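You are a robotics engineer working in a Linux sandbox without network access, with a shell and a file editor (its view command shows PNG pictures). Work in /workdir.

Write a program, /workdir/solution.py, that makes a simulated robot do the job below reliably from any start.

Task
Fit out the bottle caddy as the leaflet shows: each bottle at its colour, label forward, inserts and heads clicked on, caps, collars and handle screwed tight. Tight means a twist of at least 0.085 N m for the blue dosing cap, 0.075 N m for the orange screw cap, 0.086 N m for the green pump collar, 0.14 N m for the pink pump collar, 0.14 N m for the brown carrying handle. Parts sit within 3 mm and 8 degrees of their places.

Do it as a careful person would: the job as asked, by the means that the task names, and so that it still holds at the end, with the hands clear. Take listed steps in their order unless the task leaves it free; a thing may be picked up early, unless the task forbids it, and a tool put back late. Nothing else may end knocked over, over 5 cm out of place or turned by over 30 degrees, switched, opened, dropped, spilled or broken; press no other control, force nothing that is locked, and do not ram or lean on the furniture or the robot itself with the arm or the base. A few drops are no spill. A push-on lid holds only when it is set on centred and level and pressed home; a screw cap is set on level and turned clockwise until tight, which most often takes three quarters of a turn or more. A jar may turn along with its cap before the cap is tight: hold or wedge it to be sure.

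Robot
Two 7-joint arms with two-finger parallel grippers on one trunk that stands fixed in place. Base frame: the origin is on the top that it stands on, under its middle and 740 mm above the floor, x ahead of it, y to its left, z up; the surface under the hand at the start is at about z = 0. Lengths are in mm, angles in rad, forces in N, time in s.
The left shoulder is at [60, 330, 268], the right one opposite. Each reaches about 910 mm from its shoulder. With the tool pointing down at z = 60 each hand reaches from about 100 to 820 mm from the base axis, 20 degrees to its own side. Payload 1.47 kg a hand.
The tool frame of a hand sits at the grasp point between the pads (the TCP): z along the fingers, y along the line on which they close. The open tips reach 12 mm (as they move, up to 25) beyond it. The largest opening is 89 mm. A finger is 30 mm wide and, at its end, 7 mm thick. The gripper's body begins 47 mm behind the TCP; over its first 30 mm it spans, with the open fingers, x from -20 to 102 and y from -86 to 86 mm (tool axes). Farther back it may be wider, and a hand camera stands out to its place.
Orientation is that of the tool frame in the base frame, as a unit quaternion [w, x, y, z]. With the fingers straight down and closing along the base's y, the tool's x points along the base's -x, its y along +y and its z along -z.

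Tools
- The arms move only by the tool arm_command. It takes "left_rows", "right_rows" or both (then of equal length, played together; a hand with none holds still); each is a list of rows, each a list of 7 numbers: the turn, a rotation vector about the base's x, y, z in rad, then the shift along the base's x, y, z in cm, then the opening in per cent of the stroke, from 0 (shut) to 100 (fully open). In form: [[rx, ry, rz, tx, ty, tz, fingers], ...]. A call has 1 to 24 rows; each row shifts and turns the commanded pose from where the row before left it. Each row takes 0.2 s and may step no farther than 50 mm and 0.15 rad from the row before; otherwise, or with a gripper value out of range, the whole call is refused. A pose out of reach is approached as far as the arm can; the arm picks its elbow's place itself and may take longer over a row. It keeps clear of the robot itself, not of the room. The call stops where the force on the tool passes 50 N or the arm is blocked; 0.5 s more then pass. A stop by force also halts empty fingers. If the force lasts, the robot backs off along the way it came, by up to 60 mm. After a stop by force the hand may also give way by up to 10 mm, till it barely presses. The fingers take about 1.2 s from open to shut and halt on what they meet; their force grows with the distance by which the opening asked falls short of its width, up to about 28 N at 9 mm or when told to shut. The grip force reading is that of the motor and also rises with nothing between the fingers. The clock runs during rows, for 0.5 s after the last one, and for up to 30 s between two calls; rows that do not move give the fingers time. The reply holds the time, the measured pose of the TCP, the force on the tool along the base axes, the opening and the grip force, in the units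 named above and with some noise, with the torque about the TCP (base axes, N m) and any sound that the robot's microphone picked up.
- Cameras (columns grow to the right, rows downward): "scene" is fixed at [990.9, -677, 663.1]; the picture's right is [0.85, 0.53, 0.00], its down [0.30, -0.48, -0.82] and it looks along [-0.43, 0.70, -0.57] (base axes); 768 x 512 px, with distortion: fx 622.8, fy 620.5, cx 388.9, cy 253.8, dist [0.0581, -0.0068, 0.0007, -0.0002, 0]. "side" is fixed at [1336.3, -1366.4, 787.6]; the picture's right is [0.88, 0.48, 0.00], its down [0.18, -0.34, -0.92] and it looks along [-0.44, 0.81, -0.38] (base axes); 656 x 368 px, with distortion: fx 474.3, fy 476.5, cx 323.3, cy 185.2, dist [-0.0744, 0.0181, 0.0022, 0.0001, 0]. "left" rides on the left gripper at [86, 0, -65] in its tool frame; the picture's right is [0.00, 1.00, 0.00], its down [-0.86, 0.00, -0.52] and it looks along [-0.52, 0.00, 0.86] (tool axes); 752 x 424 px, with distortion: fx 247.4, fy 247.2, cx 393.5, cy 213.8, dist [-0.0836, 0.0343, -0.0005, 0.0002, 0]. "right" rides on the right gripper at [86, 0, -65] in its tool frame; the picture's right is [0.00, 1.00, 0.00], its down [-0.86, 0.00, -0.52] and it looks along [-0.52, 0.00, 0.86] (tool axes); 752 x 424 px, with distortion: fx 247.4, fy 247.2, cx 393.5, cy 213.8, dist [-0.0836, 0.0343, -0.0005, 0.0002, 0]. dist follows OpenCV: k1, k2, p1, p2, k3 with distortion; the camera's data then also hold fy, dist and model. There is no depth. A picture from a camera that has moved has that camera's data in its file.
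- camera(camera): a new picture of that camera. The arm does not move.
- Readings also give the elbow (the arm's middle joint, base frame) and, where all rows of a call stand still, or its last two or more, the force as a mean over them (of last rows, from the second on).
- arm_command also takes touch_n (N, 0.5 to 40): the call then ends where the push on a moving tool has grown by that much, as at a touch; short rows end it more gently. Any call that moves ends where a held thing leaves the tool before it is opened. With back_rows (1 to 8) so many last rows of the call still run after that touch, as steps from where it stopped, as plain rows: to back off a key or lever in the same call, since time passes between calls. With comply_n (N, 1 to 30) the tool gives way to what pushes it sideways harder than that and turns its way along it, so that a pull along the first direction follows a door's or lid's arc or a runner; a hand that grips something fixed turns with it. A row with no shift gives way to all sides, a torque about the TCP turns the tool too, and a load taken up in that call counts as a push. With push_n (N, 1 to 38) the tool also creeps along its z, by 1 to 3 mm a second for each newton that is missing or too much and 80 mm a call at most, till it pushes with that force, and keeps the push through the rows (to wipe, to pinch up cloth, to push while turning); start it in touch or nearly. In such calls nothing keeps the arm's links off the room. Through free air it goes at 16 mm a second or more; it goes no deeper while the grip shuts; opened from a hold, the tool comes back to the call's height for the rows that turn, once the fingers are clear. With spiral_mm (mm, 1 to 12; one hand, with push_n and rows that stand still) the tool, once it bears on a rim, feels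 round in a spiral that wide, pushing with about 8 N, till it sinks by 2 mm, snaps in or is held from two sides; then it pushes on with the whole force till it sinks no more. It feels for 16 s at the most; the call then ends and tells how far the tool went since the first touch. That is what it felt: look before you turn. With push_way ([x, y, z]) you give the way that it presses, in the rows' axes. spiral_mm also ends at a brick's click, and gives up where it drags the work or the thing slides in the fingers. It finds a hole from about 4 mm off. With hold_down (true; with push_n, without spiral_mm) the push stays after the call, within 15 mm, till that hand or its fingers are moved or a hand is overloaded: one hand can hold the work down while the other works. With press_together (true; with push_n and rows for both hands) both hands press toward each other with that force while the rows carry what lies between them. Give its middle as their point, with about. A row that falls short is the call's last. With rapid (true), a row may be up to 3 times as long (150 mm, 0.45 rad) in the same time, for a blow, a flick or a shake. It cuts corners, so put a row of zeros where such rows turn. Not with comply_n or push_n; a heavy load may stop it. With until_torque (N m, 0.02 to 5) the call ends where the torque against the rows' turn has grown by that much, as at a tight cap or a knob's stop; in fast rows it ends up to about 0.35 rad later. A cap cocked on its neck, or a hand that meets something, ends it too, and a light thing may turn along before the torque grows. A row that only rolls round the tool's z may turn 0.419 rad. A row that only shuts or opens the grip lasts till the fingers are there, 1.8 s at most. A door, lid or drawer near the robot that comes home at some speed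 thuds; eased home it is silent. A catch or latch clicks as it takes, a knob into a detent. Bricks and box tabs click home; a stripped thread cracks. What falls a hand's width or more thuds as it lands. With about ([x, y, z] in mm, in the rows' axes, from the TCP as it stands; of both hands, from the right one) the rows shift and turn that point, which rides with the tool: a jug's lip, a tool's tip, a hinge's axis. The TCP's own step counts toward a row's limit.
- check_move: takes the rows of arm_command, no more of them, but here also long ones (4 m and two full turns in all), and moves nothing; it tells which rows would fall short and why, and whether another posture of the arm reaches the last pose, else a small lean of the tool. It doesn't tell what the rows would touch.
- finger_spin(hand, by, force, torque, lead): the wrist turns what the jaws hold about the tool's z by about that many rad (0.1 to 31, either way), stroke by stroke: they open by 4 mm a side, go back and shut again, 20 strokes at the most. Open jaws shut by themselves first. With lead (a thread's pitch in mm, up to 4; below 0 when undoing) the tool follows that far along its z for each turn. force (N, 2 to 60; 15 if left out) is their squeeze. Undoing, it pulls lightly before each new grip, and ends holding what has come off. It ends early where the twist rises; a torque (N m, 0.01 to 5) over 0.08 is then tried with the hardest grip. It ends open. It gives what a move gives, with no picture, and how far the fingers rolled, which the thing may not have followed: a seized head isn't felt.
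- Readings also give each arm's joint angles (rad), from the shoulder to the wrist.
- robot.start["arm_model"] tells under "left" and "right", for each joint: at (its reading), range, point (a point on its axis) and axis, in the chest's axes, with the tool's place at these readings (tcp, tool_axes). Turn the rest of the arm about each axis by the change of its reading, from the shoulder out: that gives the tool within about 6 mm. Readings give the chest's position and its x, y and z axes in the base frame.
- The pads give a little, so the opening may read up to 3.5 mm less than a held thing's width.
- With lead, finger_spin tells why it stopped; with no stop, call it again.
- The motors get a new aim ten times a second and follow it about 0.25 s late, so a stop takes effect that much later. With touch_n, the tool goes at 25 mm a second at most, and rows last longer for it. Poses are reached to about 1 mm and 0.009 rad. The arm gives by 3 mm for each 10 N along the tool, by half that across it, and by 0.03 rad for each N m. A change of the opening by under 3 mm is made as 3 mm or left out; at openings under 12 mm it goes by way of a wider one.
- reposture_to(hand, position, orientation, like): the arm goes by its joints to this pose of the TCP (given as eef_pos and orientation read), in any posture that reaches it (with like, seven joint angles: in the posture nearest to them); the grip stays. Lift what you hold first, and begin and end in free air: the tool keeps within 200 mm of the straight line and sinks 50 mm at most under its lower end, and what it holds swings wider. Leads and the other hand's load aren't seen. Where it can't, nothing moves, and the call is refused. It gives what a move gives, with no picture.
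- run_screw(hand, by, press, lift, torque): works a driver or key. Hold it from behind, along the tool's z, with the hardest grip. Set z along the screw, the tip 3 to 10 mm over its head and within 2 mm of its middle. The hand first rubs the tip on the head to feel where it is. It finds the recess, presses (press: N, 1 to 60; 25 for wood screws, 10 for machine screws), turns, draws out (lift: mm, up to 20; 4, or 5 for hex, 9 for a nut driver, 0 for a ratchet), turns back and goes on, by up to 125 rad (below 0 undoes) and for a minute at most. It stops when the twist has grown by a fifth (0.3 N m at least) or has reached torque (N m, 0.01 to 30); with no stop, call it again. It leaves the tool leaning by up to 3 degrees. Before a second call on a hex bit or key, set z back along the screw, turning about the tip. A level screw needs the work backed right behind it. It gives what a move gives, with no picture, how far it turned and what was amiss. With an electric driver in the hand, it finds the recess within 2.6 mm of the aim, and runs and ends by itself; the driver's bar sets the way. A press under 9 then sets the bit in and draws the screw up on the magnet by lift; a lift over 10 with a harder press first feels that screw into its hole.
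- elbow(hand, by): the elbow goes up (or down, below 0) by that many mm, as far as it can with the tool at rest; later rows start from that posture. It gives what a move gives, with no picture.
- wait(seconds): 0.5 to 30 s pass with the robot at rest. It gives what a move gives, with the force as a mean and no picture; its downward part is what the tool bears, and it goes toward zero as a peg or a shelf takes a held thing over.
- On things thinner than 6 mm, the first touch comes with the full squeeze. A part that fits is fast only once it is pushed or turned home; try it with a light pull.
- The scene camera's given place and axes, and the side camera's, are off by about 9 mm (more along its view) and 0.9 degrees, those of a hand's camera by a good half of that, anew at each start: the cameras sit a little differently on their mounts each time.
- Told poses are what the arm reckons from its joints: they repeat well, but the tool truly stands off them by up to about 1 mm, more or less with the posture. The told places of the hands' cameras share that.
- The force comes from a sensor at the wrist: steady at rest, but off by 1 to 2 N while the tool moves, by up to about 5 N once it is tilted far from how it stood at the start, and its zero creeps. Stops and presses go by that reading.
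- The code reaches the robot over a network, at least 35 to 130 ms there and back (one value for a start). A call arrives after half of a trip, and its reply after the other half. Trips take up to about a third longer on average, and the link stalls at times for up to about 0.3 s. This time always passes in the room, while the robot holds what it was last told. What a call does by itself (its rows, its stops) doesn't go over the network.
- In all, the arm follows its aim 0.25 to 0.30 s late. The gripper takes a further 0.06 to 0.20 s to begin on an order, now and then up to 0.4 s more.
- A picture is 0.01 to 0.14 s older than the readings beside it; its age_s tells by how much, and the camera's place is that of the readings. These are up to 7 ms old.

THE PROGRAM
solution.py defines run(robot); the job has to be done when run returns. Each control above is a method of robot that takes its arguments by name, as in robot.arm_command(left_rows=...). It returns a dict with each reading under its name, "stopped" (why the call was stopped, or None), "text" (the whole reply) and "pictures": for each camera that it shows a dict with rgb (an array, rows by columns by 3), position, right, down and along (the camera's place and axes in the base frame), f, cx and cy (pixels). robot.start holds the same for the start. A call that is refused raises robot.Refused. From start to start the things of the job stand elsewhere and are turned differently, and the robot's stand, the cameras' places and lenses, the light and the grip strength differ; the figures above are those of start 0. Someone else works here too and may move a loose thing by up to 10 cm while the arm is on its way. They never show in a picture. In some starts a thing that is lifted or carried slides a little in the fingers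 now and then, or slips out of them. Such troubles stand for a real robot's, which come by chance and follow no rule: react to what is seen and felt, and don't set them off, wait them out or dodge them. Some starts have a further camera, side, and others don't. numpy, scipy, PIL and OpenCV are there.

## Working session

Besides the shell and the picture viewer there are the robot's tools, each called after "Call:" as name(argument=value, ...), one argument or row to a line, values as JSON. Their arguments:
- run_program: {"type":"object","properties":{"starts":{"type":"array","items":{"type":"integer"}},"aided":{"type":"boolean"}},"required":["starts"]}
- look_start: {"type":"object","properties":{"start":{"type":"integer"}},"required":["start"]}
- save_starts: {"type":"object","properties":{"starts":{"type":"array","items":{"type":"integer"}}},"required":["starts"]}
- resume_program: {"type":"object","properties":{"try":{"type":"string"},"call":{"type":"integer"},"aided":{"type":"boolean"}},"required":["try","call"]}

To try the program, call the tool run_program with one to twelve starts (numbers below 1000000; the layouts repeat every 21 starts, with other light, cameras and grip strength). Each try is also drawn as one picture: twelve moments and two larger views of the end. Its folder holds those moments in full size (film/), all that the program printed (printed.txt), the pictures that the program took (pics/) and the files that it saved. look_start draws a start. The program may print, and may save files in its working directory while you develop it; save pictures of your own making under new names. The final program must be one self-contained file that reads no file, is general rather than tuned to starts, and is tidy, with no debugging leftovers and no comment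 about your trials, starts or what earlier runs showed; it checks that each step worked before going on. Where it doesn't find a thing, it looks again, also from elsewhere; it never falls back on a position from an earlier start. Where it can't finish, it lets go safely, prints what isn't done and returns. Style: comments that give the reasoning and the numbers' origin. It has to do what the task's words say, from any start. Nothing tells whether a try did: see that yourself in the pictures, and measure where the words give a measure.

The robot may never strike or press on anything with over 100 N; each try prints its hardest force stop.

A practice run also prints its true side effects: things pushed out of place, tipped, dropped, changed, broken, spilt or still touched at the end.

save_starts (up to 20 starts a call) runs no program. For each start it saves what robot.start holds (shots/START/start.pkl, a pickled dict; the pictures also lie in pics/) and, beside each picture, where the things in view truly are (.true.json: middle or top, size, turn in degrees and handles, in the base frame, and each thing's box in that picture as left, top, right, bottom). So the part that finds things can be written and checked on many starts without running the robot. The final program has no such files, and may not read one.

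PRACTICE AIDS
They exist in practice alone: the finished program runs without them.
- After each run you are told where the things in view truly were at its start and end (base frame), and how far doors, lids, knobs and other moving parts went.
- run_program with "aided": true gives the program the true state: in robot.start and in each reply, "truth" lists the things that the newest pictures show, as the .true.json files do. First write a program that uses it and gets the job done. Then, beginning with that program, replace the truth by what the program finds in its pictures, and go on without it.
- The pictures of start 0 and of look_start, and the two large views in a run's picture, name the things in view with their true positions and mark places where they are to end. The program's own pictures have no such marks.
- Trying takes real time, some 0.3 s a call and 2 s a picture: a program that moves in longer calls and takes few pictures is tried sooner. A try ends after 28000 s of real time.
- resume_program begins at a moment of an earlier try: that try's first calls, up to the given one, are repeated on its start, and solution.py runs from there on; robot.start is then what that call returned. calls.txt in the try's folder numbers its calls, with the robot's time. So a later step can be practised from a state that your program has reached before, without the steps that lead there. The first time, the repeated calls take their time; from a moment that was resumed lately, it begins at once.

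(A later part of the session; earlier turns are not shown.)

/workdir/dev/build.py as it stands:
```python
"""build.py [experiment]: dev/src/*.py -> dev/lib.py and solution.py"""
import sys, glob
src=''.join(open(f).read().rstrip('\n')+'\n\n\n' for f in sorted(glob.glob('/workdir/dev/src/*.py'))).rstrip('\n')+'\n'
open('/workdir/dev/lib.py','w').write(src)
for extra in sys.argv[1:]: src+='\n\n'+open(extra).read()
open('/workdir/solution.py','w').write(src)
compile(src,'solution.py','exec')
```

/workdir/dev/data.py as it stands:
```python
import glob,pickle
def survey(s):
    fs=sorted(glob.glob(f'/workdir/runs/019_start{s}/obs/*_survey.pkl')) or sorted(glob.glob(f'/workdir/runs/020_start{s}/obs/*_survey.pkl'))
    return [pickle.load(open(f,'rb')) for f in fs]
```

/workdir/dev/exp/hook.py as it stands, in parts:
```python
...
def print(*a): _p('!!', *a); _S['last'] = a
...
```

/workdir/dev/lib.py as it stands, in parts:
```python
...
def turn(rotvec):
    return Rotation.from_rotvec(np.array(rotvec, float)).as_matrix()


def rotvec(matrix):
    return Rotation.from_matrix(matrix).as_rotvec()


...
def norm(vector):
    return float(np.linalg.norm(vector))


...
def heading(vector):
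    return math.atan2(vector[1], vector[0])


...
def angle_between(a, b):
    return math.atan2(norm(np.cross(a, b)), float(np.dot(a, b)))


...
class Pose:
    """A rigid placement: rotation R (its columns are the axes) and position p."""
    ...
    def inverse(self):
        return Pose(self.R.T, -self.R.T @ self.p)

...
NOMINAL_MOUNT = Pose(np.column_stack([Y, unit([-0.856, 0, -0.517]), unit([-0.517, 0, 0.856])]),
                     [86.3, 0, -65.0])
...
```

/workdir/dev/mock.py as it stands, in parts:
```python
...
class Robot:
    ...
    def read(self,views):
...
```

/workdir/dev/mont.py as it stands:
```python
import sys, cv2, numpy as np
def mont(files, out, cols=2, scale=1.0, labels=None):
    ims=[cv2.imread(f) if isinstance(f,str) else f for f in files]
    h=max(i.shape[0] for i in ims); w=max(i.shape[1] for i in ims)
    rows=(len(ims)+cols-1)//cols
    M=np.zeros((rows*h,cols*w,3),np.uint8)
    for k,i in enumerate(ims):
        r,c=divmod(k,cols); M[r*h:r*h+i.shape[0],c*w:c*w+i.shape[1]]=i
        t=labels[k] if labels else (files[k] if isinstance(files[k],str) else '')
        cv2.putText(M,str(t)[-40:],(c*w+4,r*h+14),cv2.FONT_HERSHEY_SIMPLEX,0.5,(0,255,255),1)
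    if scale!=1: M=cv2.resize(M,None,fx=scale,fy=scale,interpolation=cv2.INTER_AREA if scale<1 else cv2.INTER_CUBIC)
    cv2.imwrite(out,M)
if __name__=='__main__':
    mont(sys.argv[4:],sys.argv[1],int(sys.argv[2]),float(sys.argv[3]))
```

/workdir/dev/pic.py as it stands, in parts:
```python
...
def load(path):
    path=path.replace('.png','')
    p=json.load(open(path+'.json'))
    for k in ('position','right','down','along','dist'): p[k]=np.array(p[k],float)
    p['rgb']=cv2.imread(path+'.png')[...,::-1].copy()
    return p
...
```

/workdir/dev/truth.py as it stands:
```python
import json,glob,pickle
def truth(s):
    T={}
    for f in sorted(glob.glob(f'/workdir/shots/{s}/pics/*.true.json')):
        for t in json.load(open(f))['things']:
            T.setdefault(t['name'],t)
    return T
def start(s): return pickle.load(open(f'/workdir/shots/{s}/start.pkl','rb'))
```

```bash
cd /workdir/dev; cat > t153.py <<'EOF'
from off import *
import json
def tool(f):
    p=json.load(open(f)); axes=np.column_stack([p['right'],p['down'],p['along']])
    return Pose(turn(rotvec(axes)),p['position'])@NOMINAL_MOUNT.inverse()
for f,r in (('000',[410.4,-214.5,281.6]),('012',[454.2,-113.4,232.7]),('015',[505.0,-87.0,232.1])):
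    t=tool(f'/workdir/runs/044_start153/pics/{f}_right.json'); print(t.p, t.p-r)
# offsets at the start for all saved shots
for n in range(21):
    try: s=pickle.load(open(f'/workdir/shots/{n}/start.pkl','rb'))
    except Exception: continue
    o=[]
    for h in('right','left'):
        p=s['pictures'][h]; axes=np.column_stack([p['right'],p['down'],p['along']])
        o.append((Pose(turn(rotvec(axes)),p['position'])@NOMINAL_MOUNT.inverse()).p-s[h+'_eef_pos'])
    print(n,*o)
EOF
python t153.py
```

```text
[ 408.09 -214.77  276.59] [-2.31 -0.27 -5.01]
[ 451.69 -112.81  230.75] [-2.51  0.59 -1.95]
[506.34 -84.59 230.37] [ 1.34  2.41 -1.73]
0 [ 0.13  0.47 -0.69] [-0.31 -0.36  0.12]
1 [ 0.7   0.09 -0.27] [-0.49  0.35  0.69]
2 [0.92 0.81 0.06] [-0.43 -0.3   0.62]
3 [ 0.49 -0.67 -0.42] [-0.3   0.81  0.5 ]
4 [-0.27 -0.33 -0.45] [0.33 0.19 0.34]
5 [-0.55  0.73 -0.23] [ 0.08 -0.34  0.27]
6 [-0.16 -0.39 -0.55] [0.22 0.44 0.13]
7 [ 0.08 -0.78 -0.03] [0.2  0.69 0.1 ]
8 [-0.92  1.1  -0.36] [ 0.15 -0.57  0.43]
9 [-0.55 -0.31 -0.2 ] [0.56 0.5  0.39]
10 [-0.45 -0.52 -0.33] [ 0.58 -0.22  0.21]
11 [ 0.85 -0.4  -0.34] [-0.81  0.47  0.08]
12 [-0.76  0.63 -0.45] [ 0.21 -0.67  0.48]
13 [-0.13 -0.46 -0.64] [-0.57  0.32  0.51]
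14 [-0.01 -0.78  0.02] [0.02 0.66 0.4 ]
15 [-0.66  0.63 -0.45] [ 0.38 -0.51  0.37]
16 [-0.26 -0.73 -0.34] [0.39 0.58 0.29]
17 [ 0.27  0.5  -0.44] [-0.47 -0.34  0.45]
18 [ 0.12  0.48 -0.11] [-0.25 -0.23  0.06]
19 [ 0.38 -0.51 -0.03] [-0.34  0.6   0.38]
20 [-0.79 -0.14 -0.18] [ 0.32 -0.55  0.2 ]
```

Call:
save_starts(
  starts=[147,148,149,150,151,152,153,154,155,156,1001,1002,1003,1004,1005,1006,1007,1008,1009,1010],
)

```text
shots/147: start.pkl, pics/000_scene.true.json, pics/000_right.true.json, pics/000_left.true.json, pics/000_side.true.json
shots/148: start.pkl, pics/000_scene.true.json, pics/000_right.true.json, pics/000_left.true.json, pics/000_side.true.json
shots/149: start.pkl, pics/000_scene.true.json, pics/000_right.true.json, pics/000_left.true.json, pics/000_side.true.json
shots/150: start.pkl, pics/000_scene.true.json, pics/000_right.true.json, pics/000_left.true.json, pics/000_side.true.json
shots/151: start.pkl, pics/000_scene.true.json, pics/000_right.true.json, pics/000_left.true.json, pics/000_side.true.json
shots/152: start.pkl, pics/000_scene.true.json, pics/000_right.true.json, pics/000_left.true.json, pics/000_side.true.json
shots/153: start.pkl, pics/000_scene.true.json, pics/000_right.true.json, pics/000_left.true.json, pics/000_side.true.json
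shots/154: start.pkl, pics/000_scene.true.json, pics/000_right.true.json, pics/000_left.true.json, pics/000_side.true.json
shots/155: start.pkl, pics/000_scene.true.json, pics/000_right.true.json, pics/000_left.true.json, pics/000_side.true.json
shots/156: start.pkl, pics/000_scene.true.json, pics/000_right.true.json, pics/000_left.true.json, pics/000_side.true.json
shots/1001: start.pkl, pics/000_scene.true.json, pics/000_right.true.json, pics/000_left.true.json, pics/000_side.true.json
shots/1002: start.pkl, pics/000_scene.true.json, pics/000_right.true.json, pics/000_left.true.json, pics/000_side.true.json
shots/1003: start.pkl, pics/000_scene.true.json, pics/000_right.true.json, pics/000_left.true.json, pics/000_side.true.json
shots/1004: start.pkl, pics/000_scene.true.json, pics/000_right.true.json, pics/000_left.true.json, pics/000_side.true.json
shots/1005: start.pkl, pics/000_scene.true.json, pics/000_right.true.json, pics/000_left.true.json, pics/000_side.true.json
shots/1006: start.pkl, pics/000_scene.true.json, pics/000_right.true.json, pics/000_left.true.json, pics/000_side.true.json
shots/1007: start.pkl, pics/000_scene.true.json, pics/000_right.true.json, pics/000_left.true.json, pics/000_side.true.json
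shots/1008: start.pkl, pics/000_scene.true.json, pics/000_right.true.json, pics/000_left.true.json, pics/000_side.true.json
shots/1009: start.pkl, pics/000_scene.true.json, pics/000_right.true.json, pics/000_left.true.json, pics/000_side.true.json
shots/1010: start.pkl, pics/000_scene.true.json, pics/000_right.true.json, pics/000_left.true.json, pics/000_side.true.json
```

```bash
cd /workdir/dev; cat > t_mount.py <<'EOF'
from off import *
import os
for n in sorted(map(int,os.listdir('/workdir/shots'))):
    s=pickle.load(open(f'/workdir/shots/{n}/start.pkl','rb')); o=[]
    for h in('right','left'):
        p=s['pictures'][h]; axes=np.column_stack([p['right'],p['down'],p['along']])
        w,x,y,z=s[h+'_orientation']; read=Pose(Rotation.from_quat([x,y,z,w]).as_matrix(),s[h+'_eef_pos'])
        t=Pose(turn(rotvec(axes)),p['position'])@NOMINAL_MOUNT.inverse(); d=read.inverse()@t
        m=read.inverse()@Pose(turn(rotvec(axes)),p['position'])
        o+=[m.p,np.round(rotvec(d.R)*1000,0),p['f'],p['cx'],p['rgb'].shape[:2]]
    if n>20 or n<3: print(n,*o)
EOF
python t_mount.py
```

```text
0 [ 86.1   0.6 -64.4] [1. 1. 1.] 247.4 393.5 (424, 752) [ 86.57  -0.2  -65.17] [1. 1. 1.] 247.4 393.5 (424, 752)
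1 [ 85.57   0.13 -64.77] [0. 0. 0.] 247.4 393.5 (424, 752) [ 86.83   0.38 -65.63] [ 0. -1.  0.] 247.4 393.5 (424, 752)
2 [ 85.5   0.8 -64.9] [-1. -2.  0.] 247.4 393.5 (424, 752) [ 86.77  -0.23 -65.57] [-0. -1.  1.] 247.4 393.5 (424, 752)
21 [ 86.7   -0.67 -64.7 ] [-2. -1.  1.] 247.4 393.5 (424, 752) [ 85.93   0.4  -65.63] [-1. -1.  2.] 247.4 393.5 (424, 752)
22 [ 86.23   1.07 -64.63] [ 1.  0. -0.] 247.4 393.5 (424, 752) [ 86.6   -0.23 -65.5 ] [ 1.  0. -0.] 247.4 393.5 (424, 752)
23 [ 87.23  -0.02 -65.03] [ 1. -0. -1.] 247.4 393.5 (424, 752) [ 85.47   0.   -65.47] [1. 0. 1.] 247.4 393.5 (424, 752)
24 [ 85.9   0.6 -64.7] [0. 0. 1.] 247.4 393.5 (424, 752) [ 86.57  -0.05 -65.37] [-1.  1.  2.] 247.4 393.5 (424, 752)
25 [ 85.3  -0.6 -64.9] [-2.  0.  1.] 247.4 393.5 (424, 752) [ 86.97   0.46 -65.27] [-3. -0.  0.] 247.4 393.5 (424, 752)
26 [ 85.3   0.4 -64.5] [1. 1. 0.] 247.4 393.5 (424, 752) [ 86.84   0.   -65.25] [0. 2. 1.] 247.4 393.5 (424, 752)
27 [ 85.57   0.39 -64.57] [ 0. -0. -1.] 247.4 393.5 (424, 752) [ 86.77  -0.3  -65.07] [-0.  1.  0.] 247.4 393.5 (424, 752)
28 [ 86.2   -0.63 -64.5 ] [-0. -0.  1.] 247.4 393.5 (424, 752) [ 86.    0.5 -65.3] [-1.  0.  1.] 247.4 393.5 (424, 752)
29 [ 85.2  -0.5 -64.7] [1. 0. 0.] 247.4 393.5 (424, 752) [ 87.37   0.   -65.27] [0. 1. 0.] 247.4 393.5 (424, 752)
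30 [ 85.8   0.3 -64.6] [-1.  0.  1.] 247.4 393.5 (424, 752) [ 86.7   0.  -65.1] [-0. -0.  2.] 247.4 393.5 (424, 752)
31 [ 85.5  -0.1 -64.7] [-1.  0.  2.] 247.4 393.5 (424, 752) [ 87.    0.1 -65.5] [-1. -0.  2.] 247.4 393.5 (424, 752)
32 [ 86.2    0.83 -65.  ] [ 1. -1.  0.] 247.4 393.5 (424, 752) [ 86.6  -0.5 -65.3] [ 1. -1.  1.] 247.4 393.5 (424, 752)
33 [ 87.13   0.31 -65.13] [ 1.  0. -1.] 247.4 393.5 (424, 752) [ 85.5  -0.3 -65.4] [ 1.  1. -1.] 247.4 393.5 (424, 752)
34 [ 86.4   0.7 -64.9] [-0.  0.  1.] 247.4 393.5 (424, 752) [ 86.14  -0.44 -64.95] [-0.  2. -0.] 247.4 393.5 (424, 752)
35 [ 85.6   -0.47 -64.7 ] [ 0. -2.  0.] 247.4 393.5 (424, 752) [ 86.47   0.4  -65.67] [-1. -0.  0.] 247.4 393.5 (424, 752)
36 [ 86.17   0.6  -64.77] [-1.  1. -0.] 247.4 393.5 (424, 752) [ 86.74  -0.5  -65.05] [-1.  2.  1.] 247.4 393.5 (424, 752)
37 [ 85.8   0.8 -64.7] [-0.  0.  0.] 247.4 393.5 (424, 752) [ 87.1  -0.1 -65.4] [-0.  0.  0.] 247.4 393.5 (424, 752)
38 [ 86.7   0.8 -64.8] [ 0. -1.  0.] 247.4 393.5 (424, 752) [ 86.17  -0.69 -65.37] [-0.  0. -0.] 247.4 393.5 (424, 752)
39 [ 86.5  -0.5 -64.7] [-0. -1. -0.] 247.4 393.5 (424, 752) [ 85.9    0.33 -65.3 ] [-1. -1. -1.] 247.4 393.5 (424, 752)
111 [ 85.5    0.43 -65.  ] [ 0.  1. -3.] 247.4 393.5 (424, 752) [ 87.    -0.13 -65.5 ] [-1.  0. -1.] 247.4 393.5 (424, 752)
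147 [ 85.47   0.14 -64.77] [ 1. -2. -1.] 247.4 393.5 (424, 752) [ 87.13   0.4  -65.33] [ 2. -2. -1.] 247.4 393.5 (424, 752)
148 [ 86.27  -0.5  -64.77] [2. 0. 1.] 247.4 393.5 (424, 752) [ 86.1   0.5 -65.4] [ 2. -0.  0.] 247.4 393.5 (424, 752)
149 [ 86.93   0.63 -64.83] [-0. -2. -0.] 247.4 393.5 (424, 752) [ 86.3  -0.6 -65.5] [ 0. -1.  0.] 247.4 393.5 (424, 752)
150 [ 85.7   0.6 -64.6] [-2.  0.  1.] 247.4 393.5 (424, 752) [ 86.77  -0.07 -65.37] [-1.  1.  1.] 247.4 393.5 (424, 752)
151 [ 86.3  -1.1 -64.7] [-1.  1.  0.] 247.4 393.5 (424, 752) [ 86.1   0.9 -65.6] [-0. -0. -0.] 247.4 393.5 (424, 752)
152 [ 86.1   -0.87 -64.9 ] [-0. -0. -2.] 247.4 393.5 (424, 752) [ 86.3   0.5 -65.3] [ 0. -0. -2.] 247.4 393.5 (424, 752)
153 [ 88.4   -0.38 -63.1 ] [-0.  0. -2.] 247.4 393.5 (424, 752) [ 86.7   0.1 -65.2] [-0.  1. -1.] 247.4 393.5 (424, 752)
154 [ 86.9  -0.5 -64.6] [-0. -2. -1.] 247.4 393.5 (424, 752) [ 85.9    0.36 -65.4 ] [-1. -1.  0.] 247.4 393.5 (424, 752)
155 [ 86.2  -0.7 -64.5] [ 1. -0.  2.] 247.4 393.5 (424, 752) [ 86.47   0.5  -65.37] [0. 1. 1.] 247.4 393.5 (424, 752)
156 [ 87.    -0.77 -64.7 ] [-1. -0. -0.] 247.4 393.5 (424, 752) [ 85.6    0.46 -65.6 ] [1. 1. 0.] 247.4 393.5 (424, 752)
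1001 [ 86.37   0.86 -64.97] [ 0.  0. -1.] 247.4 393.5 (424, 752) [ 86.2  -0.6 -65.4] [-1. -1.  1.] 247.4 393.5 (424, 752)
1002 [ 87.1   0.5 -64.7] [ 1.  0. -0.] 247.4 393.5 (424, 752) [ 85.9  -0.6 -65.1] [ 0. -0. -1.] 247.4 393.5 (424, 752)
1003 [ 86.03   1.03 -64.63] [-1.  0. -2.] 247.4 393.5 (424, 752) [ 86.8   -0.87 -65.8 ] [-1.  1. -1.] 247.4 393.5 (424, 752)
1004 [ 85.9   -0.47 -64.9 ] [-0. -1.  0.] 247.4 393.5 (424, 752) [ 86.3   0.5 -65.5] [-1. -1. -0.] 247.4 393.5 (424, 752)
1005 [ 85.43  -0.2  -64.53] [ 1. -1. -0.] 247.4 393.5 (424, 752) [ 86.57   0.2  -65.57] [-0.  1.  1.] 247.4 393.5 (424, 752)
1006 [ 86.2    0.97 -64.5 ] [-1.  0. -0.] 247.4 393.5 (424, 752) [ 86.5   -0.05 -65.4 ] [-1.  1. -0.] 247.4 393.5 (424, 752)
1007 [ 86.53  -0.73 -65.13] [-0. -1. -1.] 247.4 393.5 (424, 752) [ 85.9    0.73 -65.4 ] [ 0. -0. -1.] 247.4 393.5 (424, 752)
1008 [ 86.83  -0.53 -64.83] [-0. -2. -2.] 247.4 393.5 (424, 752) [ 85.67   0.37 -65.27] [-1.  0. -1.] 247.4 393.5 (424, 752)
1009 [ 85.4   0.  -64.6] [-1. -0.  0.] 247.4 393.5 (424, 752) [ 86.9   0.1 -65.2] [-2.  0.  1.] 247.4 393.5 (424, 752)
1010 [ 86.9   0.5 -64.8] [-1. -0.  1.] 247.4 393.5 (424, 752) [ 85.9   -0.47 -65.4 ] [-0. -1. -0.] 247.4 393.5 (424, 752)
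```

```bash
cd /workdir/dev; cat src/24_calibrate.py; sed -n 1,75p src/20_vision.py; python - <<'EOF'
import pickle
s=pickle.load(open('/workdir/shots/153/start.pkl','rb')); print(s.keys()); print(s['text'][:3000] if 'text' in s else '')
print({k:v for k,v in s['pictures']['right'].items() if k!='rgb'})
EOF
```

```text
# Straight stretches of the open fingers' outline as a hand camera sees it, in the tool frame:
# (x, y beyond the pad's face, z from the tip) of both ends, and a direction away from the finger.
FINGER_OUTLINE = np.array([[[-15, 0.25, -36], [-15, 0.25, -4], [0, -1, 0]],
                           [[-11, 0, 0], [11, 0, 0], [0, -1, 0]],
                           [[15, 2.5, 0], [15, 5.5, 0], [0, 0, 1]],
                           [[15, 7.7, -2], [15, 7.7, -9], [0, 1, 0]],
                           [[15, 8.55, -15], [15, 8.55, -34], [0, 1, 0]]], float)


class Fingers:
    """The fingers' outline in a hand's pictures. The brightest value of each pixel over several
    views leaves the black fingers on a light ground."""

    def __init__(self, views):
        self.view = copy.copy(views[0])
        self.view.rgb, self.view.tool = np.max([view.rgb for view in views], axis=0), Pose()
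        shares = np.linspace(0, 1, 6)[:, None]
        rows = np.array([[a + share * (b - a) + [0, STROKE / 2, tip_reach(STROKE)], unit(b - a), away]
                         for a, b, away in FINGER_OUTLINE for share in shares])
        self.points, self.along, self.away = np.moveaxis(np.vstack([rows, rows * [1, -1, 1]]), 1, 0)

    @property
    def across(self):
        across = np.cross(self.along, self.points - self.view.pose.p)
        return across * (np.sign((across * self.away).sum(axis=1)) / np.linalg.norm(across, axis=1))[:, None]

    def rough_shift(self):
        """The shift of the camera, within 15 mm, that lays the outline best on the picture."""
        shifts = (np.indices((21, 21, 21)).reshape(3, -1).T - 10) * 1.5
        outside, inside = (
            self.view.colours(self.view.project(self.points + way * self.across - shifts[:, None])[0]).sum(axis=2)
            for way in (1, -1))
        return shifts[((outside - inside) / (outside + inside + 0.1)).mean(axis=1).argmax()]

    def measure(self, reach):
        """Offsets (mm) of the outline in the picture, and their weights."""
        colours, offsets, scale = self.view.profiles(self.points, self.along, self.across, reach)
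        dark_inside = smoothstep(-colours[:, :-8].mean(axis=2), -0.45, -0.3)
        found, clarity = best_edges(colours, dark_inside, offsets, reach * scale)
        return found / scale, clarity / 6 / 0.1 ** 2 / (1 + (found / scale / (0.4 * reach)) ** 2) ** 2


def balance_white(hand, views):
    """Most of what a camera sees of the table and the board is grey."""
    ground = np.indices((20, 40, 1)).reshape(3, -1).T * 20.0 + [300, -400, 4]
    hand.balance = np.ones(3)
    colours = np.vstack([view.colours(pixels[seen]) for view in views for pixels, seen in [view.project(ground)]])
    hand.balance = np.median(colours.mean(axis=1, keepdims=True) / (colours + 1e-3), axis=0)


def calibrate(views, things, reaches):
    """Fits the cameras' mounts to the fingers, and together with them the things, which lie flat
    at known heights. A mount is told to within about 6 mm and half a degree."""
    hands = list({view.hand.name: view.hand for view in views}.values())
    fingers = [Fingers([view for view in views if view.hand is hand]) for hand in hands]
    for hand, outline in zip(hands, fingers):
        if hand.mount is NOMINAL_MOUNT:
            hand.mount = NOMINAL_MOUNT.shifted(outline.rough_shift())
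    for reach in reaches:
        prior = 1 / np.square([*[6, 6, 6, 0.008, 0.008, 0.008] * len(hands),
                               *[30, 30, 1e-3, 1e-5, 1e-5, 0.3] * len(things)])
        matrix, pull = np.diag(prior), np.zeros(len(prior))

        def add(J, weights, offsets, *blocks):
            columns = np.concatenate([np.arange(6) + 6 * k for k in blocks])
            matrix[np.ix_(columns, columns)] += J.T * weights @ J
            pull[columns] += J.T * weights @ offsets

        for h, (hand, outline) in enumerate(zip(hands, fingers)):
            told = np.r_[NOMINAL_MOUNT.p - hand.mount.p, rotvec(NOMINAL_MOUNT.R @ hand.mount.R.T)]
            pull[6 * h:6 * h + 6] += prior[:6] * told
            offsets, weights = outline.measure(min(reach, 2))
            add(-slopes(outline.points, outline.across, hand.mount.p), weights, offsets, h)
            for view, (t, thing) in itertools.product(views, enumerate(things)):
                if view.hand is hand:
                    edges = Edges(view, thing, [other for other in things if other is not thing], reach)
                    J = np.hstack([-slopes(view.tool.inverse()(edges.points), edges.across @ view.tool.R, hand.mount.p),
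                                   slopes(edges.points, edges.across, thing.middle)])
                    add(J, edges.weights(reach), edges.offset, h, len(hands) + t)
        changes = np.linalg.solve(matrix, pull).reshape(-1, 6)
        for hand, change in zip(hands, changes):
            hand.mount = hand.mount.turned(change[3:]).shifted(change[:3])
        for thing, change in zip(things, changes[len(hands):]):
            thing.pose = thing.pose.turned(change[3:], thing.middle).shifted(change[:3])
# ---------------------------------------------------------------------------------------------
# Seeing
# ---------------------------------------------------------------------------------------------

# Hue (degrees, with half width) and the saturation at which each colour family sets in.
HUES = {BLUE: (215, 25, 0.12), GREEN: (128, 26, 0.14), PINK: (333, 32, 0.08), WARM: (28, 20, 0.2)}
FOUND = 0.3    # agreement from which a fit counts; right fits give 0.4 to 0.8, empty places under 0.2


def families(colours):
    """For white-balanced colours, how well (0 to 1) each fits each family, along a new last axis."""
    hsv = cv2.cvtColor(np.ascontiguousarray(colours, np.float32).reshape(-1, 1, 3), cv2.COLOR_RGB2HSV)
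    hue, saturation, value = np.moveaxis(hsv.reshape(colours.shape), -1, 0)
    fits = [smoothstep(-np.abs((hue - middle + 180) % 360 - 180), -width - 4, -width + 4)
            * smoothstep(saturation, least, least + 0.1) for middle, width, least in HUES.values()]
    plain = smoothstep(-saturation, -0.35, -0.2)
    return np.stack(fits + [plain * smoothstep(value, 0.25, 0.4), plain, np.ones_like(hue)], axis=-1)


class View:
    """A hand camera's picture, with the tool's pose when it was taken."""

    def __init__(self, picture, hand, tool):
        self.hand, self.tool, self.rgb = hand, tool, picture["rgb"]
        self.focal = np.array([picture["f"], picture["fy"]])
        self.centre = np.array([picture["cx"], picture["cy"]])
        self.lens = picture["dist"]
        self.gripper = Thing("gripper", gripper_shape(round(hand.opening)), tool)
        self.load = hand.hold and Thing("load", hand.load.shape, tool @ hand.hold)

    @property
    def pose(self):
        return self.tool @ self.hand.mount

    def project(self, points):
        """Pixels of the points, and whether each lies within the picture."""
        x, y, z = np.moveaxis(self.pose.inverse()(points), -1, 0)
        ahead = z > 0.45 * np.hypot(x, y)      # farther out the lens model folds back
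        x, y = x / np.where(ahead, z, 1e3), y / np.where(ahead, z, 1e3)
        k1, k2, p1, p2, k3 = self.lens
        r2 = x * x + y * y
        radial = 1 + r2 * (k1 + r2 * (k2 + r2 * k3))
        pixels = np.stack([x * radial + 2 * p1 * x * y + p2 * (r2 + 2 * x * x),
                           y * radial + 2 * p2 * x * y + p1 * (r2 + 2 * y * y)], axis=-1) * self.focal + self.centre
        size = np.array(self.rgb.shape[1::-1])
        return pixels, ahead & (pixels > 2).all(axis=-1) & (pixels < size - 3).all(axis=-1)

    def colours(self, pixels):
        channels = [ndimage.map_coordinates(self.rgb[..., k], [pixels[..., 1], pixels[..., 0]],
                                            np.float32, 1, "nearest") for k in range(3)]
        return self.balanced(np.stack(channels, axis=-1))

    def balanced(self, rgb):
        """White-balanced colours; all channels end at one ceiling, so that glare stays white."""
        return np.minimum(rgb * (self.hand.balance / 255).astype(np.float32), np.float32(self.hand.balance.min()))

    def families(self):
        """Each pixel's fit to the families, for searching: labels and glare (up to 90 pixels square) count
        as the colour around them, white means lighter than its surroundings, and grey the board's dark grey."""
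        fits = families(self.balanced(self.rgb))
        for colour in HUES:
            gaps = ndimage.label(fits[..., colour] < 0.5)[0]
            fits[..., colour][(gaps > 0) & (np.bincount(gaps.ravel()) < 90 ** 2)[gaps]] = 1
        value = self.rgb.min(axis=2)
        fits[..., WHITE] *= smoothstep(value / (cv2.medianBlur(value, 61) + 1.0), 1.08, 1.3)
        fits[..., GREY] *= 1 - value / np.percentile(value, 80)
        fits[..., PRINT] = smoothstep(
            cv2.morphologyEx(cv2.blur(value, (3, 3)), cv2.MORPH_GRADIENT, np.ones((5, 5))), 8, 20)
        return fits

    def unhidden(self):
        """Which pixels the gripper leaves free."""
        mask = np.ones(self.rgb.shape[:2], np.uint8)
        for piece in self.gripper.shape.pieces:
            pixels, seen = self.project(self.tool(piece.edges[:, :3]))
dict_keys(['stopped', 'text', 'time', 'left_eef_pos', 'left_orientation', 'left_force', 'left_torque', 'left_opening', 'left_finger_force', 'left_joint angles', 'left_elbow', 'right_eef_pos', 'right_orientation', 'right_force', 'right_torque', 'right_opening', 'right_finger_force', 'right_joint angles', 'right_elbow', 'chest position', 'chest axes', 'pictures', 'arm_model'])
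time: 0.0
left_eef_pos: [425.8, 181.6, 263.0]
left_orientation: [0.0, 0.0, 1.0, 0.0]
left_force: [0.0, 0.0, 0.0]
left_torque: [0.0, 0.0, 0.0]
left_opening: 88.8
left_finger_force: 0.0
left_joint angles: [0.674, -0.283, -0.26, 2.222, -0.077, 1.196, -2.69]
left_elbow: [42.9, 360.9, 564.0]
right_eef_pos: [410.2, -214.6, 278.5]
right_orientation: [0.0, 0.001, 1.0, 0.0]
right_force: [0.0, 0.0, 0.0]
right_torque: [0.0, 0.0, 0.0]
right_opening: 88.8
right_finger_force: 0.1
right_joint angles: [1.37, -0.606, -0.838, 2.238, -0.449, 1.36, -2.41]
right_elbow: [70.9, -473.0, 529.2]
chest position: [0.1, 0.1, 268.0]
chest axes: [[1.0, -0.0002, 0.0], [0.0002, 1.0, 0.0], [0.0, 0.0, 1.0]]
{'position': array([ 321.8, -214.8,  341.6]), 'right': array([-3.e-04,  1.e+00,  1.e-04]), 'down': array([8.561e-01, 1.000e-04, 5.169e-01]), 'along': array([ 5.169e-01,  2.000e-04, -8.561e-01]), 'f': 247.4, 'cx': 393.5, 'cy': 213.8, 'fy': 247.2, 'dist': array([-0.0836,  0.0343, -0.0005,  0.0002,  0.    ]), 'model': 'radial', 'age_s': 0.038}
```

```bash
cd /workdir/dev; cat ed.py; grep -n "NOMINAL_MOUNT\|note_offset" src/*.py exp/hook.py *.py | grep -v "^lib\|^plain_0\|^good_\|^hook_0\|^lib_old"; cat exp/hook.py
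```

```text
import glob
def sub(f,a,b,n=1):
    f=glob.glob(f'/workdir/dev/src/{f}*.py')[0] if f.isdigit() else f
    s=open(f).read(); assert s.count(a)>=1,(f,a); open(f,'w').write(s.replace(a,b) if n==0 else s.replace(a,b,n))
def between(f,a,b,new):
    f=glob.glob(f'/workdir/dev/src/{f}*.py')[0] if f.isdigit() else f
    s=open(f).read(); i=s.index(a); j=s.index(b,i) if b else len(s); open(f,'w').write(s[:i]+new+s[j:])
src/24_calibrate.py:57:        if hand.mount is NOMINAL_MOUNT:
src/24_calibrate.py:58:            hand.mount = NOMINAL_MOUNT.shifted(outline.rough_shift())
src/24_calibrate.py:70:            told = np.r_[NOMINAL_MOUNT.p - hand.mount.p, rotvec(NOMINAL_MOUNT.R @ hand.mount.R.T)]
src/30_arm.py:21:NOMINAL_MOUNT = Pose(np.column_stack([Y, unit([-0.856, 0, -0.517]), unit([-0.517, 0, 0.856])]),
src/30_arm.py:108:        self.mount = NOMINAL_MOUNT     # until it is calibrated
src/30_arm.py:117:        self.note_offset(link.robot.start["pictures"][name])
src/30_arm.py:152:    def note_offset(self, picture):
src/30_arm.py:155:        tool = Pose(turn(rotvec(axes)), picture["position"]) @ NOMINAL_MOUNT.inverse()
src/30_arm.py:163:        return View(picture, self, self.note_offset(picture))
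mock.py:14:        c=s.P[h]@NOMINAL_MOUNT; p=dict(s.start['pictures'][h]); p.update(position=c.p,right=c.R[:,0],down=c.R[:,1],along=c.R[:,2]); return p
off.py:11:    def __init__(s,name): s.name=name; s.mount=NOMINAL_MOUNT; s.balance=np.ones(3); s.opening=88.7; s.load=s.hold=None; s.side=1 if name=='left' else -1
off.py:15:    tool=Pose(turn(rotvec(axes)),p['position'])@NOMINAL_MOUNT.inverse()
plain.py:13:        v=View(p,h,Pose(turn(rotvec(axes)),p['position'])@NOMINAL_MOUNT.inverse()); v.n=n; return v
t153.py:5:    return Pose(turn(rotvec(axes)),p['position'])@NOMINAL_MOUNT.inverse()
t153.py:15:        o.append((Pose(turn(rotvec(axes)),p['position'])@NOMINAL_MOUNT.inverse()).p-s[h+'_eef_pos'])
t_mount.py:8:        t=Pose(turn(rotvec(axes)),p['position'])@NOMINAL_MOUNT.inverse(); d=read.inverse()@t
# ---- development hooks ----
import os, pickle, time, traceback, resource, builtins
np.set_printoptions(precision=1, suppress=True, linewidth=220, formatter={'float_kind': lambda v: '%.1f' % v})
_log = open('log.txt', 'w', buffering=1); _obs = open('obs.pkl', 'wb'); _S = dict(n=0, t=0.0, job=None, truth={}, depth=0)
_NAMES={'brown handle':'brown carrying handle','blue cap':'blue dosing cap','orange cap':'orange screw cap','pink collar':'pink pump collar','green collar':'green pump collar','pink pump':'thick foam pump','green pump':'thin spray pump','pink head':'pink foam head','green head':'green spray head','blue insert':'pale blue pour spout','orange insert':'pale orange dropper plug','caddy':'wooden bottle caddy'}
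def _p(tag, *a): builtins.print(tag, _S['n'], '%.0fs' % _S['t'], *a, file=_log)
def print(*a): _p('!!', *a); _S['last'] = a
def _ps(P): return 'None' if P is None else '%s t%.1f y%.1f' % (P.p, np.degrees(P.tilt), np.degrees(heading(P.R[:, 0])))
_call = Link.call
def _call2(self, name, **k):
    _S['n'] += 1
    try: r = _call(self, name, **k)
    except Refusal as e: _S['n'] -= 1; _p('~~', str(e)[:100], np.round(k.get('like', []), 2).tolist()); raise
    _S['t'] = self.readings['time']
    for t in r.get('truth') or []: _S['truth'][t['name']] = dict(t, n=_S['n'])
    h = k.get('hand') or k.get('camera') or ('left' if 'left_rows' in k else 'right')
    rows = k.get(h + '_rows'); opts = {a: b for a, b in k.items() if not a.endswith('rows') and a not in ('hand', 'camera', 'position', 'orientation', 'like')}
    heard = [l for l in r.get('text','').split('\n') if 'heard' in l or 'reach' in l]
    if name == 'camera': _p('. ', 'camera', h)
    else: _p('. ', h[0], name[:3], len(rows or []), opts or '', np.array(r[h + '_eef_pos']), 'F', np.array(r[h + '_force']), 'Tz%.3f o%.1f j1 %.2f j7 %.2f' % (r[h + '_torque'][2], r[h + '_opening'], r[h + '_joint angles'][0], r[h + '_joint angles'][6]), (r['stopped'] or '')[:150], *heard)
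    return r
Link.call = _call2
def _state():
    j = _S['job']; w = j.world
    return dict(n=_S['n'], poses={t.name: t.pose and (t.pose.R, t.pose.p) for t in (w.board, w.caddy, w.stand, w.leaflet, *w.parts.values())}, fitted=[p.name for p in w.fitted],
                last={p.name: p.last_place for p in w.parts.values()},
                hands={h.name: dict(mount=(h.mount.R, h.mount.p), balance=h.balance, opening=h.opening, asked=h.asked, load=h.load and h.load.name, hold=h.hold and (h.hold.R, h.hold.p), aim=(h.aim.R, h.aim.p), offset=(h.offset.R, h.offset.p), parked=h.parked, joints=h.joints) for h in j.hands})
_look = Hand.look
def _look2(self):
    v = _look(self); pickle.dump(dict(_state(), kind='view', hand=self.name, tool=(v.tool.R, v.tool.p), truth={k: t for k, t in _S['truth'].items() if t['n'] == _S['n']}), _obs); _obs.flush(); return v
Hand.look = _look2
def _err(part, pose=None):
    pose = pose or part.pose; t = _S['truth'].get(_NAMES.get(part.name, part.name))
    if pose is None or t is None: return ''
    return 'err%s t%.0f/%.0f y%.0f/%.0f age%d' % (pose((part.shape.low + part.shape.high) / 2) - t['centre'], np.degrees(pose.tilt), t['tilt'], np.degrees(heading(pose.R[:, 1])), t['yaw'], _S['n'] - t['n'])
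def _trace(owner, name, after=None):
    f = owner[name] if isinstance(owner, dict) else getattr(owner, name)
    def g(*a, **k):
        names = [x.name for x in a if isinstance(x, (Thing, Hand))]
        if after is None: _p('> ', name, *names)
        r = f(*a, **k)
        if after and not (name == 'refit' and 'reaches' in k and r > 0.28): _p('< ', name, *names, after(r, *a))
        return r
    owner.__setitem__(name, g) if isinstance(owner, dict) else setattr(owner, name, g)
for _n in 'pick set_down place press screw square_bottle'.split(): _trace(globals(), _n)
for _n in 'survey review examine shift free_up put_aside recover'.split(): _trace(Job, _n)
_trace(globals(), 'look_over', lambda r, h, w, p: '%.1f %.1f lean %.1f turn %.1f ' % (r[0], r[1], np.degrees(r[2]), np.degrees(r[3])) + _err(p))
_fit = fit
def fit(thing, views, others, *a, **k):
    if thing.name != 'load': return _fit(thing, views, others, *a, **k)
    P = thing.pose; b = agreement(thing, views, others); r = _fit(thing, views, others, *a, **k); T = views[0].tool
    _S['load'] = '%.2f>%.2f d%s r%s ' % (b, r, (thing.middle - P(thing.shape.middle)) @ T.R, np.degrees(rotvec(thing.pose.R @ P.R.T)) @ T.R); return r
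_trace(globals(), 'follow_load', lambda r, h, w, v, *a: _S['load'] + _err(h.load, h.pose @ h.hold))
_trace(globals(), 'best_plan', lambda r, hs, p, *a: r and '%s lean %.0f>%.0f width %.0f open %.0f cpu %.0f' % (r.hand.name, np.degrees(angle_between((p.pose @ r.grip.tool).axis, -Z)), np.degrees(angle_between(r.end.axis, -Z)), r.grip.width, r.opening, time.process_time()))
_trace(Part, 'refit', lambda r, p, v, *a: '%.2f nv%d %s ' % (r, len(v), _ps(p.pose)) + _err(p))
_refit = Part.refit
_trace(Part, 'search', lambda r, p, *a: '%.2f %s ' % (r, _ps(p.pose)) + _err(p))
_trace(World, 'refit_caddy', lambda r, w, v: '%s %s ' % (r, _ps(w.caddy.pose)) + _err(w.caddy))
_trace(World, 'refit_bottle', lambda r, w, b, v: '%.2f %s ' % (r, _ps(b.pose)) + _err(b))
_do = Job.do; _states = []
def _do2(self, part):
    _states.append(_state()); pickle.dump(_states, open('states.pkl', 'wb')); _p('##', part.name, 'cpu %.0f' % time.process_time())
    if STOP_AT and part.kind == STOP_AT: raise Trouble('stop asked')
    return _do(self, part)
Job.do = _do2
def restore(job, s):
    w = job.world
    for t in (w.board, w.caddy, w.stand, w.leaflet, *w.parts.values()): t.pose = s['poses'][t.name] and Pose(*s['poses'][t.name])
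    w.fitted = [w.parts[n] for n in s['fitted']]
    for p in w.parts.values(): p.last_place = s['last'][p.name]
    for h in job.hands:
        d = s['hands'][h.name]; h.mount, h.aim, h.offset = Pose(*d['mount']), Pose(*d['aim']), Pose(*d['offset']); h.balance, h.asked, h.parked = d['balance'], d['asked'], d['parked']
def _work(self):
    world = self.world; self.unfold(); world.read_survey(self.survey()); bad = []
    for kind in STEPS:
        while todo := [p for p in world.parts.values() if p.kind == kind and ONLY(p) and p not in world.fitted and p not in bad and (kind == 'handle' or all(b.colour != p.colour for b in bad))]:
            part = min(todo, key=lambda part: PI if part.pose is None else round(part.pose.tilt, 0))
            try: self.do(part)
            except Trouble as t:
                print('GIVEUP', t); bad.append(part); self.release()
                if self.holder(): self.put_aside(self.holder())
Job.work = _work
ONLY = lambda p: True
STOP_AT = None; RESUME = None; ATTEMPTS = 3
def run(robot):
    global RESUME
    RESUME = None
    if 'scene' not in robot.start.get('pictures', {}):
        import glob
        for f in sorted(glob.glob('/workdir/runs/*/states.pkl'))[::-1]:
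            for s in pickle.load(open(f, 'rb')):
                if RESUME is None and all(norm(np.array(robot.start[h + '_joint angles']) - s['hands'][h]['joints']) < 0.004 for h in ('left', 'right')): RESUME = f.split('/')[-2], s['n'], s
    if RESUME:
        s = RESUME[2]; builtins.print(RESUME[:2])
        first = pickle.load(open('/workdir/runs/%s/first.pkl' % RESUME[0], 'rb'))
        robot.start.update({k: v for k, v in first.items() if k not in robot.start}); robot.start['pictures'] = first['pictures']
        Job.unfold = lambda self: None; Job.survey0 = Job.survey; _S['n'] = RESUME[1]
        def once(self): Job.survey = Job.survey0
        Job.survey = once; World.read_survey = lambda self, v: restore(_S['job'], s)
    pickle.dump({k: (v if k != 'pictures' else {c: dict(p, rgb=None) for c, p in v.items()}) for k, v in robot.start.items()}, open('first.pkl', 'wb'))
    job = _S['job'] = Job(robot)
    try:
        try: job.work()
        except Trouble as trouble: print(f"Giving up: {trouble}.")
        job.finish()
    except Exception: print(traceback.format_exc())
    builtins.print(str(_S.get('last'))[-90:], 'cpu %.0f %dMB' % (time.process_time(), resource.getrusage(0).ru_maxrss / 1024))
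```

Call:
save_starts(
  starts=[2001,2002,2003,2004,2005,2006,2007,2008,2009,2010,2011,2012,2013,2014,2015,2016,2017,2018,2019,2020],
)

```text
shots/2001: start.pkl, pics/000_scene.true.json, pics/000_right.true.json, pics/000_left.true.json, pics/000_side.true.json
shots/2002: start.pkl, pics/000_scene.true.json, pics/000_right.true.json, pics/000_left.true.json, pics/000_side.true.json
shots/2003: start.pkl, pics/000_scene.true.json, pics/000_right.true.json, pics/000_left.true.json, pics/000_side.true.json
shots/2004: start.pkl, pics/000_scene.true.json, pics/000_right.true.json, pics/000_left.true.json, pics/000_side.true.json
shots/2005: start.pkl, pics/000_scene.true.json, pics/000_right.true.json, pics/000_left.true.json, pics/000_side.true.json
shots/2006: start.pkl, pics/000_scene.true.json, pics/000_right.true.json, pics/000_left.true.json, pics/000_side.true.json
shots/2007: start.pkl, pics/000_scene.true.json, pics/000_right.true.json, pics/000_left.true.json, pics/000_side.true.json
shots/2008: start.pkl, pics/000_scene.true.json, pics/000_right.true.json, pics/000_left.true.json, pics/000_side.true.json
shots/2009: start.pkl, pics/000_scene.true.json, pics/000_right.true.json, pics/000_left.true.json, pics/000_side.true.json
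shots/2010: start.pkl, pics/000_scene.true.json, pics/000_right.true.json, pics/000_left.true.json, pics/000_side.true.json
shots/2011: start.pkl, pics/000_scene.true.json, pics/000_right.true.json, pics/000_left.true.json, pics/000_side.true.json
shots/2012: start.pkl, pics/000_scene.true.json, pics/000_right.true.json, pics/000_left.true.json, pics/000_side.true.json
shots/2013: start.pkl, pics/000_scene.true.json, pics/000_right.true.json, pics/000_left.true.json, pics/000_side.true.json
shots/2014: start.pkl, pics/000_scene.true.json, pics/000_right.true.json, pics/000_left.true.json, pics/000_side.true.json
shots/2015: start.pkl, pics/000_scene.true.json, pics/000_right.true.json, pics/000_left.true.json, pics/000_side.true.json
shots/2016: start.pkl, pics/000_scene.true.json, pics/000_right.true.json, pics/000_left.true.json, pics/000_side.true.json
shots/2017: start.pkl, pics/000_scene.true.json, pics/000_right.true.json, pics/000_left.true.json, pics/000_side.true.json
shots/2018: start.pkl, pics/000_scene.true.json, pics/000_right.true.json, pics/000_left.true.json, pics/000_side.true.json
shots/2019: start.pkl, pics/000_scene.true.json, pics/000_right.true.json, pics/000_left.true.json, pics/000_side.true.json
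shots/2020: start.pkl, pics/000_scene.true.json, pics/000_right.true.json, pics/000_left.true.json, pics/000_side.true.json
```

Call:
save_starts(
  starts=[500001,500002,500003,500004,500005,500006,500007,500008,500009,500010,500011,500012,500013,500014,500015,500016,500017,500018,500019,500020],
)

```text
shots/500001: start.pkl, pics/000_scene.true.json, pics/000_right.true.json, pics/000_left.true.json, pics/000_side.true.json
shots/500002: start.pkl, pics/000_scene.true.json, pics/000_right.true.json, pics/000_left.true.json, pics/000_side.true.json
shots/500003: start.pkl, pics/000_scene.true.json, pics/000_right.true.json, pics/000_left.true.json, pics/000_side.true.json
shots/500004: start.pkl, pics/000_scene.true.json, pics/000_right.true.json, pics/000_left.true.json, pics/000_side.true.json
shots/500005: start.pkl, pics/000_scene.true.json, pics/000_right.true.json, pics/000_left.true.json, pics/000_side.true.json
shots/500006: start.pkl, pics/000_scene.true.json, pics/000_right.true.json, pics/000_left.true.json, pics/000_side.true.json
shots/500007: start.pkl, pics/000_scene.true.json, pics/000_right.true.json, pics/000_left.true.json, pics/000_side.true.json
shots/500008: start.pkl, pics/000_scene.true.json, pics/000_right.true.json, pics/000_left.true.json, pics/000_side.true.json
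shots/500009: start.pkl, pics/000_scene.true.json, pics/000_right.true.json, pics/000_left.true.json, pics/000_side.true.json
shots/500010: start.pkl, pics/000_scene.true.json, pics/000_right.true.json, pics/000_left.true.json, pics/000_side.true.json
shots/500011: start.pkl, pics/000_scene.true.json, pics/000_right.true.json, pics/000_left.true.json, pics/000_side.true.json
shots/500012: start.pkl, pics/000_scene.true.json, pics/000_right.true.json, pics/000_left.true.json, pics/000_side.true.json
shots/500013: start.pkl, pics/000_scene.true.json, pics/000_right.true.json, pics/000_left.true.json, pics/000_side.true.json
shots/500014: start.pkl, pics/000_scene.true.json, pics/000_right.true.json, pics/000_left.true.json, pics/000_side.true.json
shots/500015: start.pkl, pics/000_scene.true.json, pics/000_right.true.json, pics/000_left.true.json, pics/000_side.true.json
shots/500016: start.pkl, pics/000_scene.true.json, pics/000_right.true.json, pics/000_left.true.json, pics/000_side.true.json
shots/500017: start.pkl, pics/000_scene.true.json, pics/000_right.true.json, pics/000_left.true.json, pics/000_side.true.json
shots/500018: start.pkl, pics/000_scene.true.json, pics/000_right.true.json, pics/000_left.true.json, pics/000_side.true.json
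shots/500019: start.pkl, pics/000_scene.true.json, pics/000_right.true.json, pics/000_left.true.json, pics/000_side.true.json
shots/500020: start.pkl, pics/000_scene.true.json, pics/000_right.true.json, pics/000_left.true.json, pics/000_side.true.json
```

```bash
cd /workdir/dev; cat > t_mount.py <<'EOF'
from off import *
import os, json
rows=[]
for n in sorted(map(int,os.listdir('/workdir/shots'))):
    s=pickle.load(open(f'/workdir/shots/{n}/start.pkl','rb'))
    for h in('right','left'):
        p=s['pictures'][h]; axes=np.column_stack([p['right'],p['down'],p['along']])
        w,x,y,z=s[h+'_orientation']; read=Pose(Rotation.from_quat([x,y,z,w]).as_matrix(),s[h+'_eef_pos'])
        m=read.inverse()@Pose(turn(rotvec(axes)),p['position']); d=m.p-NOMINAL_MOUNT.p; r=norm(rotvec(m.R@NOMINAL_MOUNT.R.T))
        if norm(d)>1.3 or r>0.004: print(n,h,d,'%.4f'%r)
        rows.append([*read.p,np.degrees(heading(-read.R[:,0])),np.degrees(angle_between(read.axis,-Z)),s[h+'_opening'],p['f'],p['cx'],*s['chest position'],p['rgb'].mean(),*s[h+'_joint angles']])
        if s[h+'_joint angles'][0]<0.1: print('  posture',n,n%21,h,s[h+'_joint angles'])
rows=np.array(rows); print(len(rows))
for k in (0,1): print(rows[k::2].min(0)); print(rows[k::2].max(0))
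EOF
python t_mount.py
```

```text
8 right [0.93 0.93 0.37] 0.0020
  posture 18 18 left [-0.92, -0.517, 0.726, 2.22, 0.346, 1.337, 2.798]
  posture 39 18 left [-0.974, -0.503, 0.744, 2.145, 0.34, 1.393, 2.78]
  posture 147 0 right [0.031, 0.284, 0.522, 1.367, -0.145, 1.525, -2.599]
153 right [ 2.1  -0.38  1.9 ] 0.0023
2007 right [1.27 1.   0.52] 0.0010
2010 left [-0.06  0.52 -0.05] 0.0043
2014 right [-0.3  -0.37  1.3 ] 0.0010
2014 left [-2.1  0.2  2.8] 0.0019
500002 right [-4.12  0.2   5.64] 0.0014
500017 right [1.3  0.31 0.3 ] 0.0015
202
[ 332.9  -330.4   216.2    -0.23    0.     88.7   247.4   393.5    -0.2    -0.2   267.8    70.63    0.03   -0.85   -1.46    1.37   -0.86    1.2    -2.67]
[552.2  -51.6  364.3    0.11   0.26  89.   247.4  393.5    0.3    0.2  268.2  157.41   1.85   0.28   0.52   2.29   0.01   1.6   -2.4 ]
[307.4   99.3  256.6   -0.34   0.    88.7  247.4  393.5   -0.2   -0.2  267.8   94.62  -0.97  -0.89  -2.09   1.97  -0.63   1.19  -2.9 ]
[476.5  645.6  370.1    0.23   0.26  89.   247.4  393.5    0.3    0.2  268.2  197.75   1.48   0.75   0.74   2.33   0.64   1.67   2.8 ]
```

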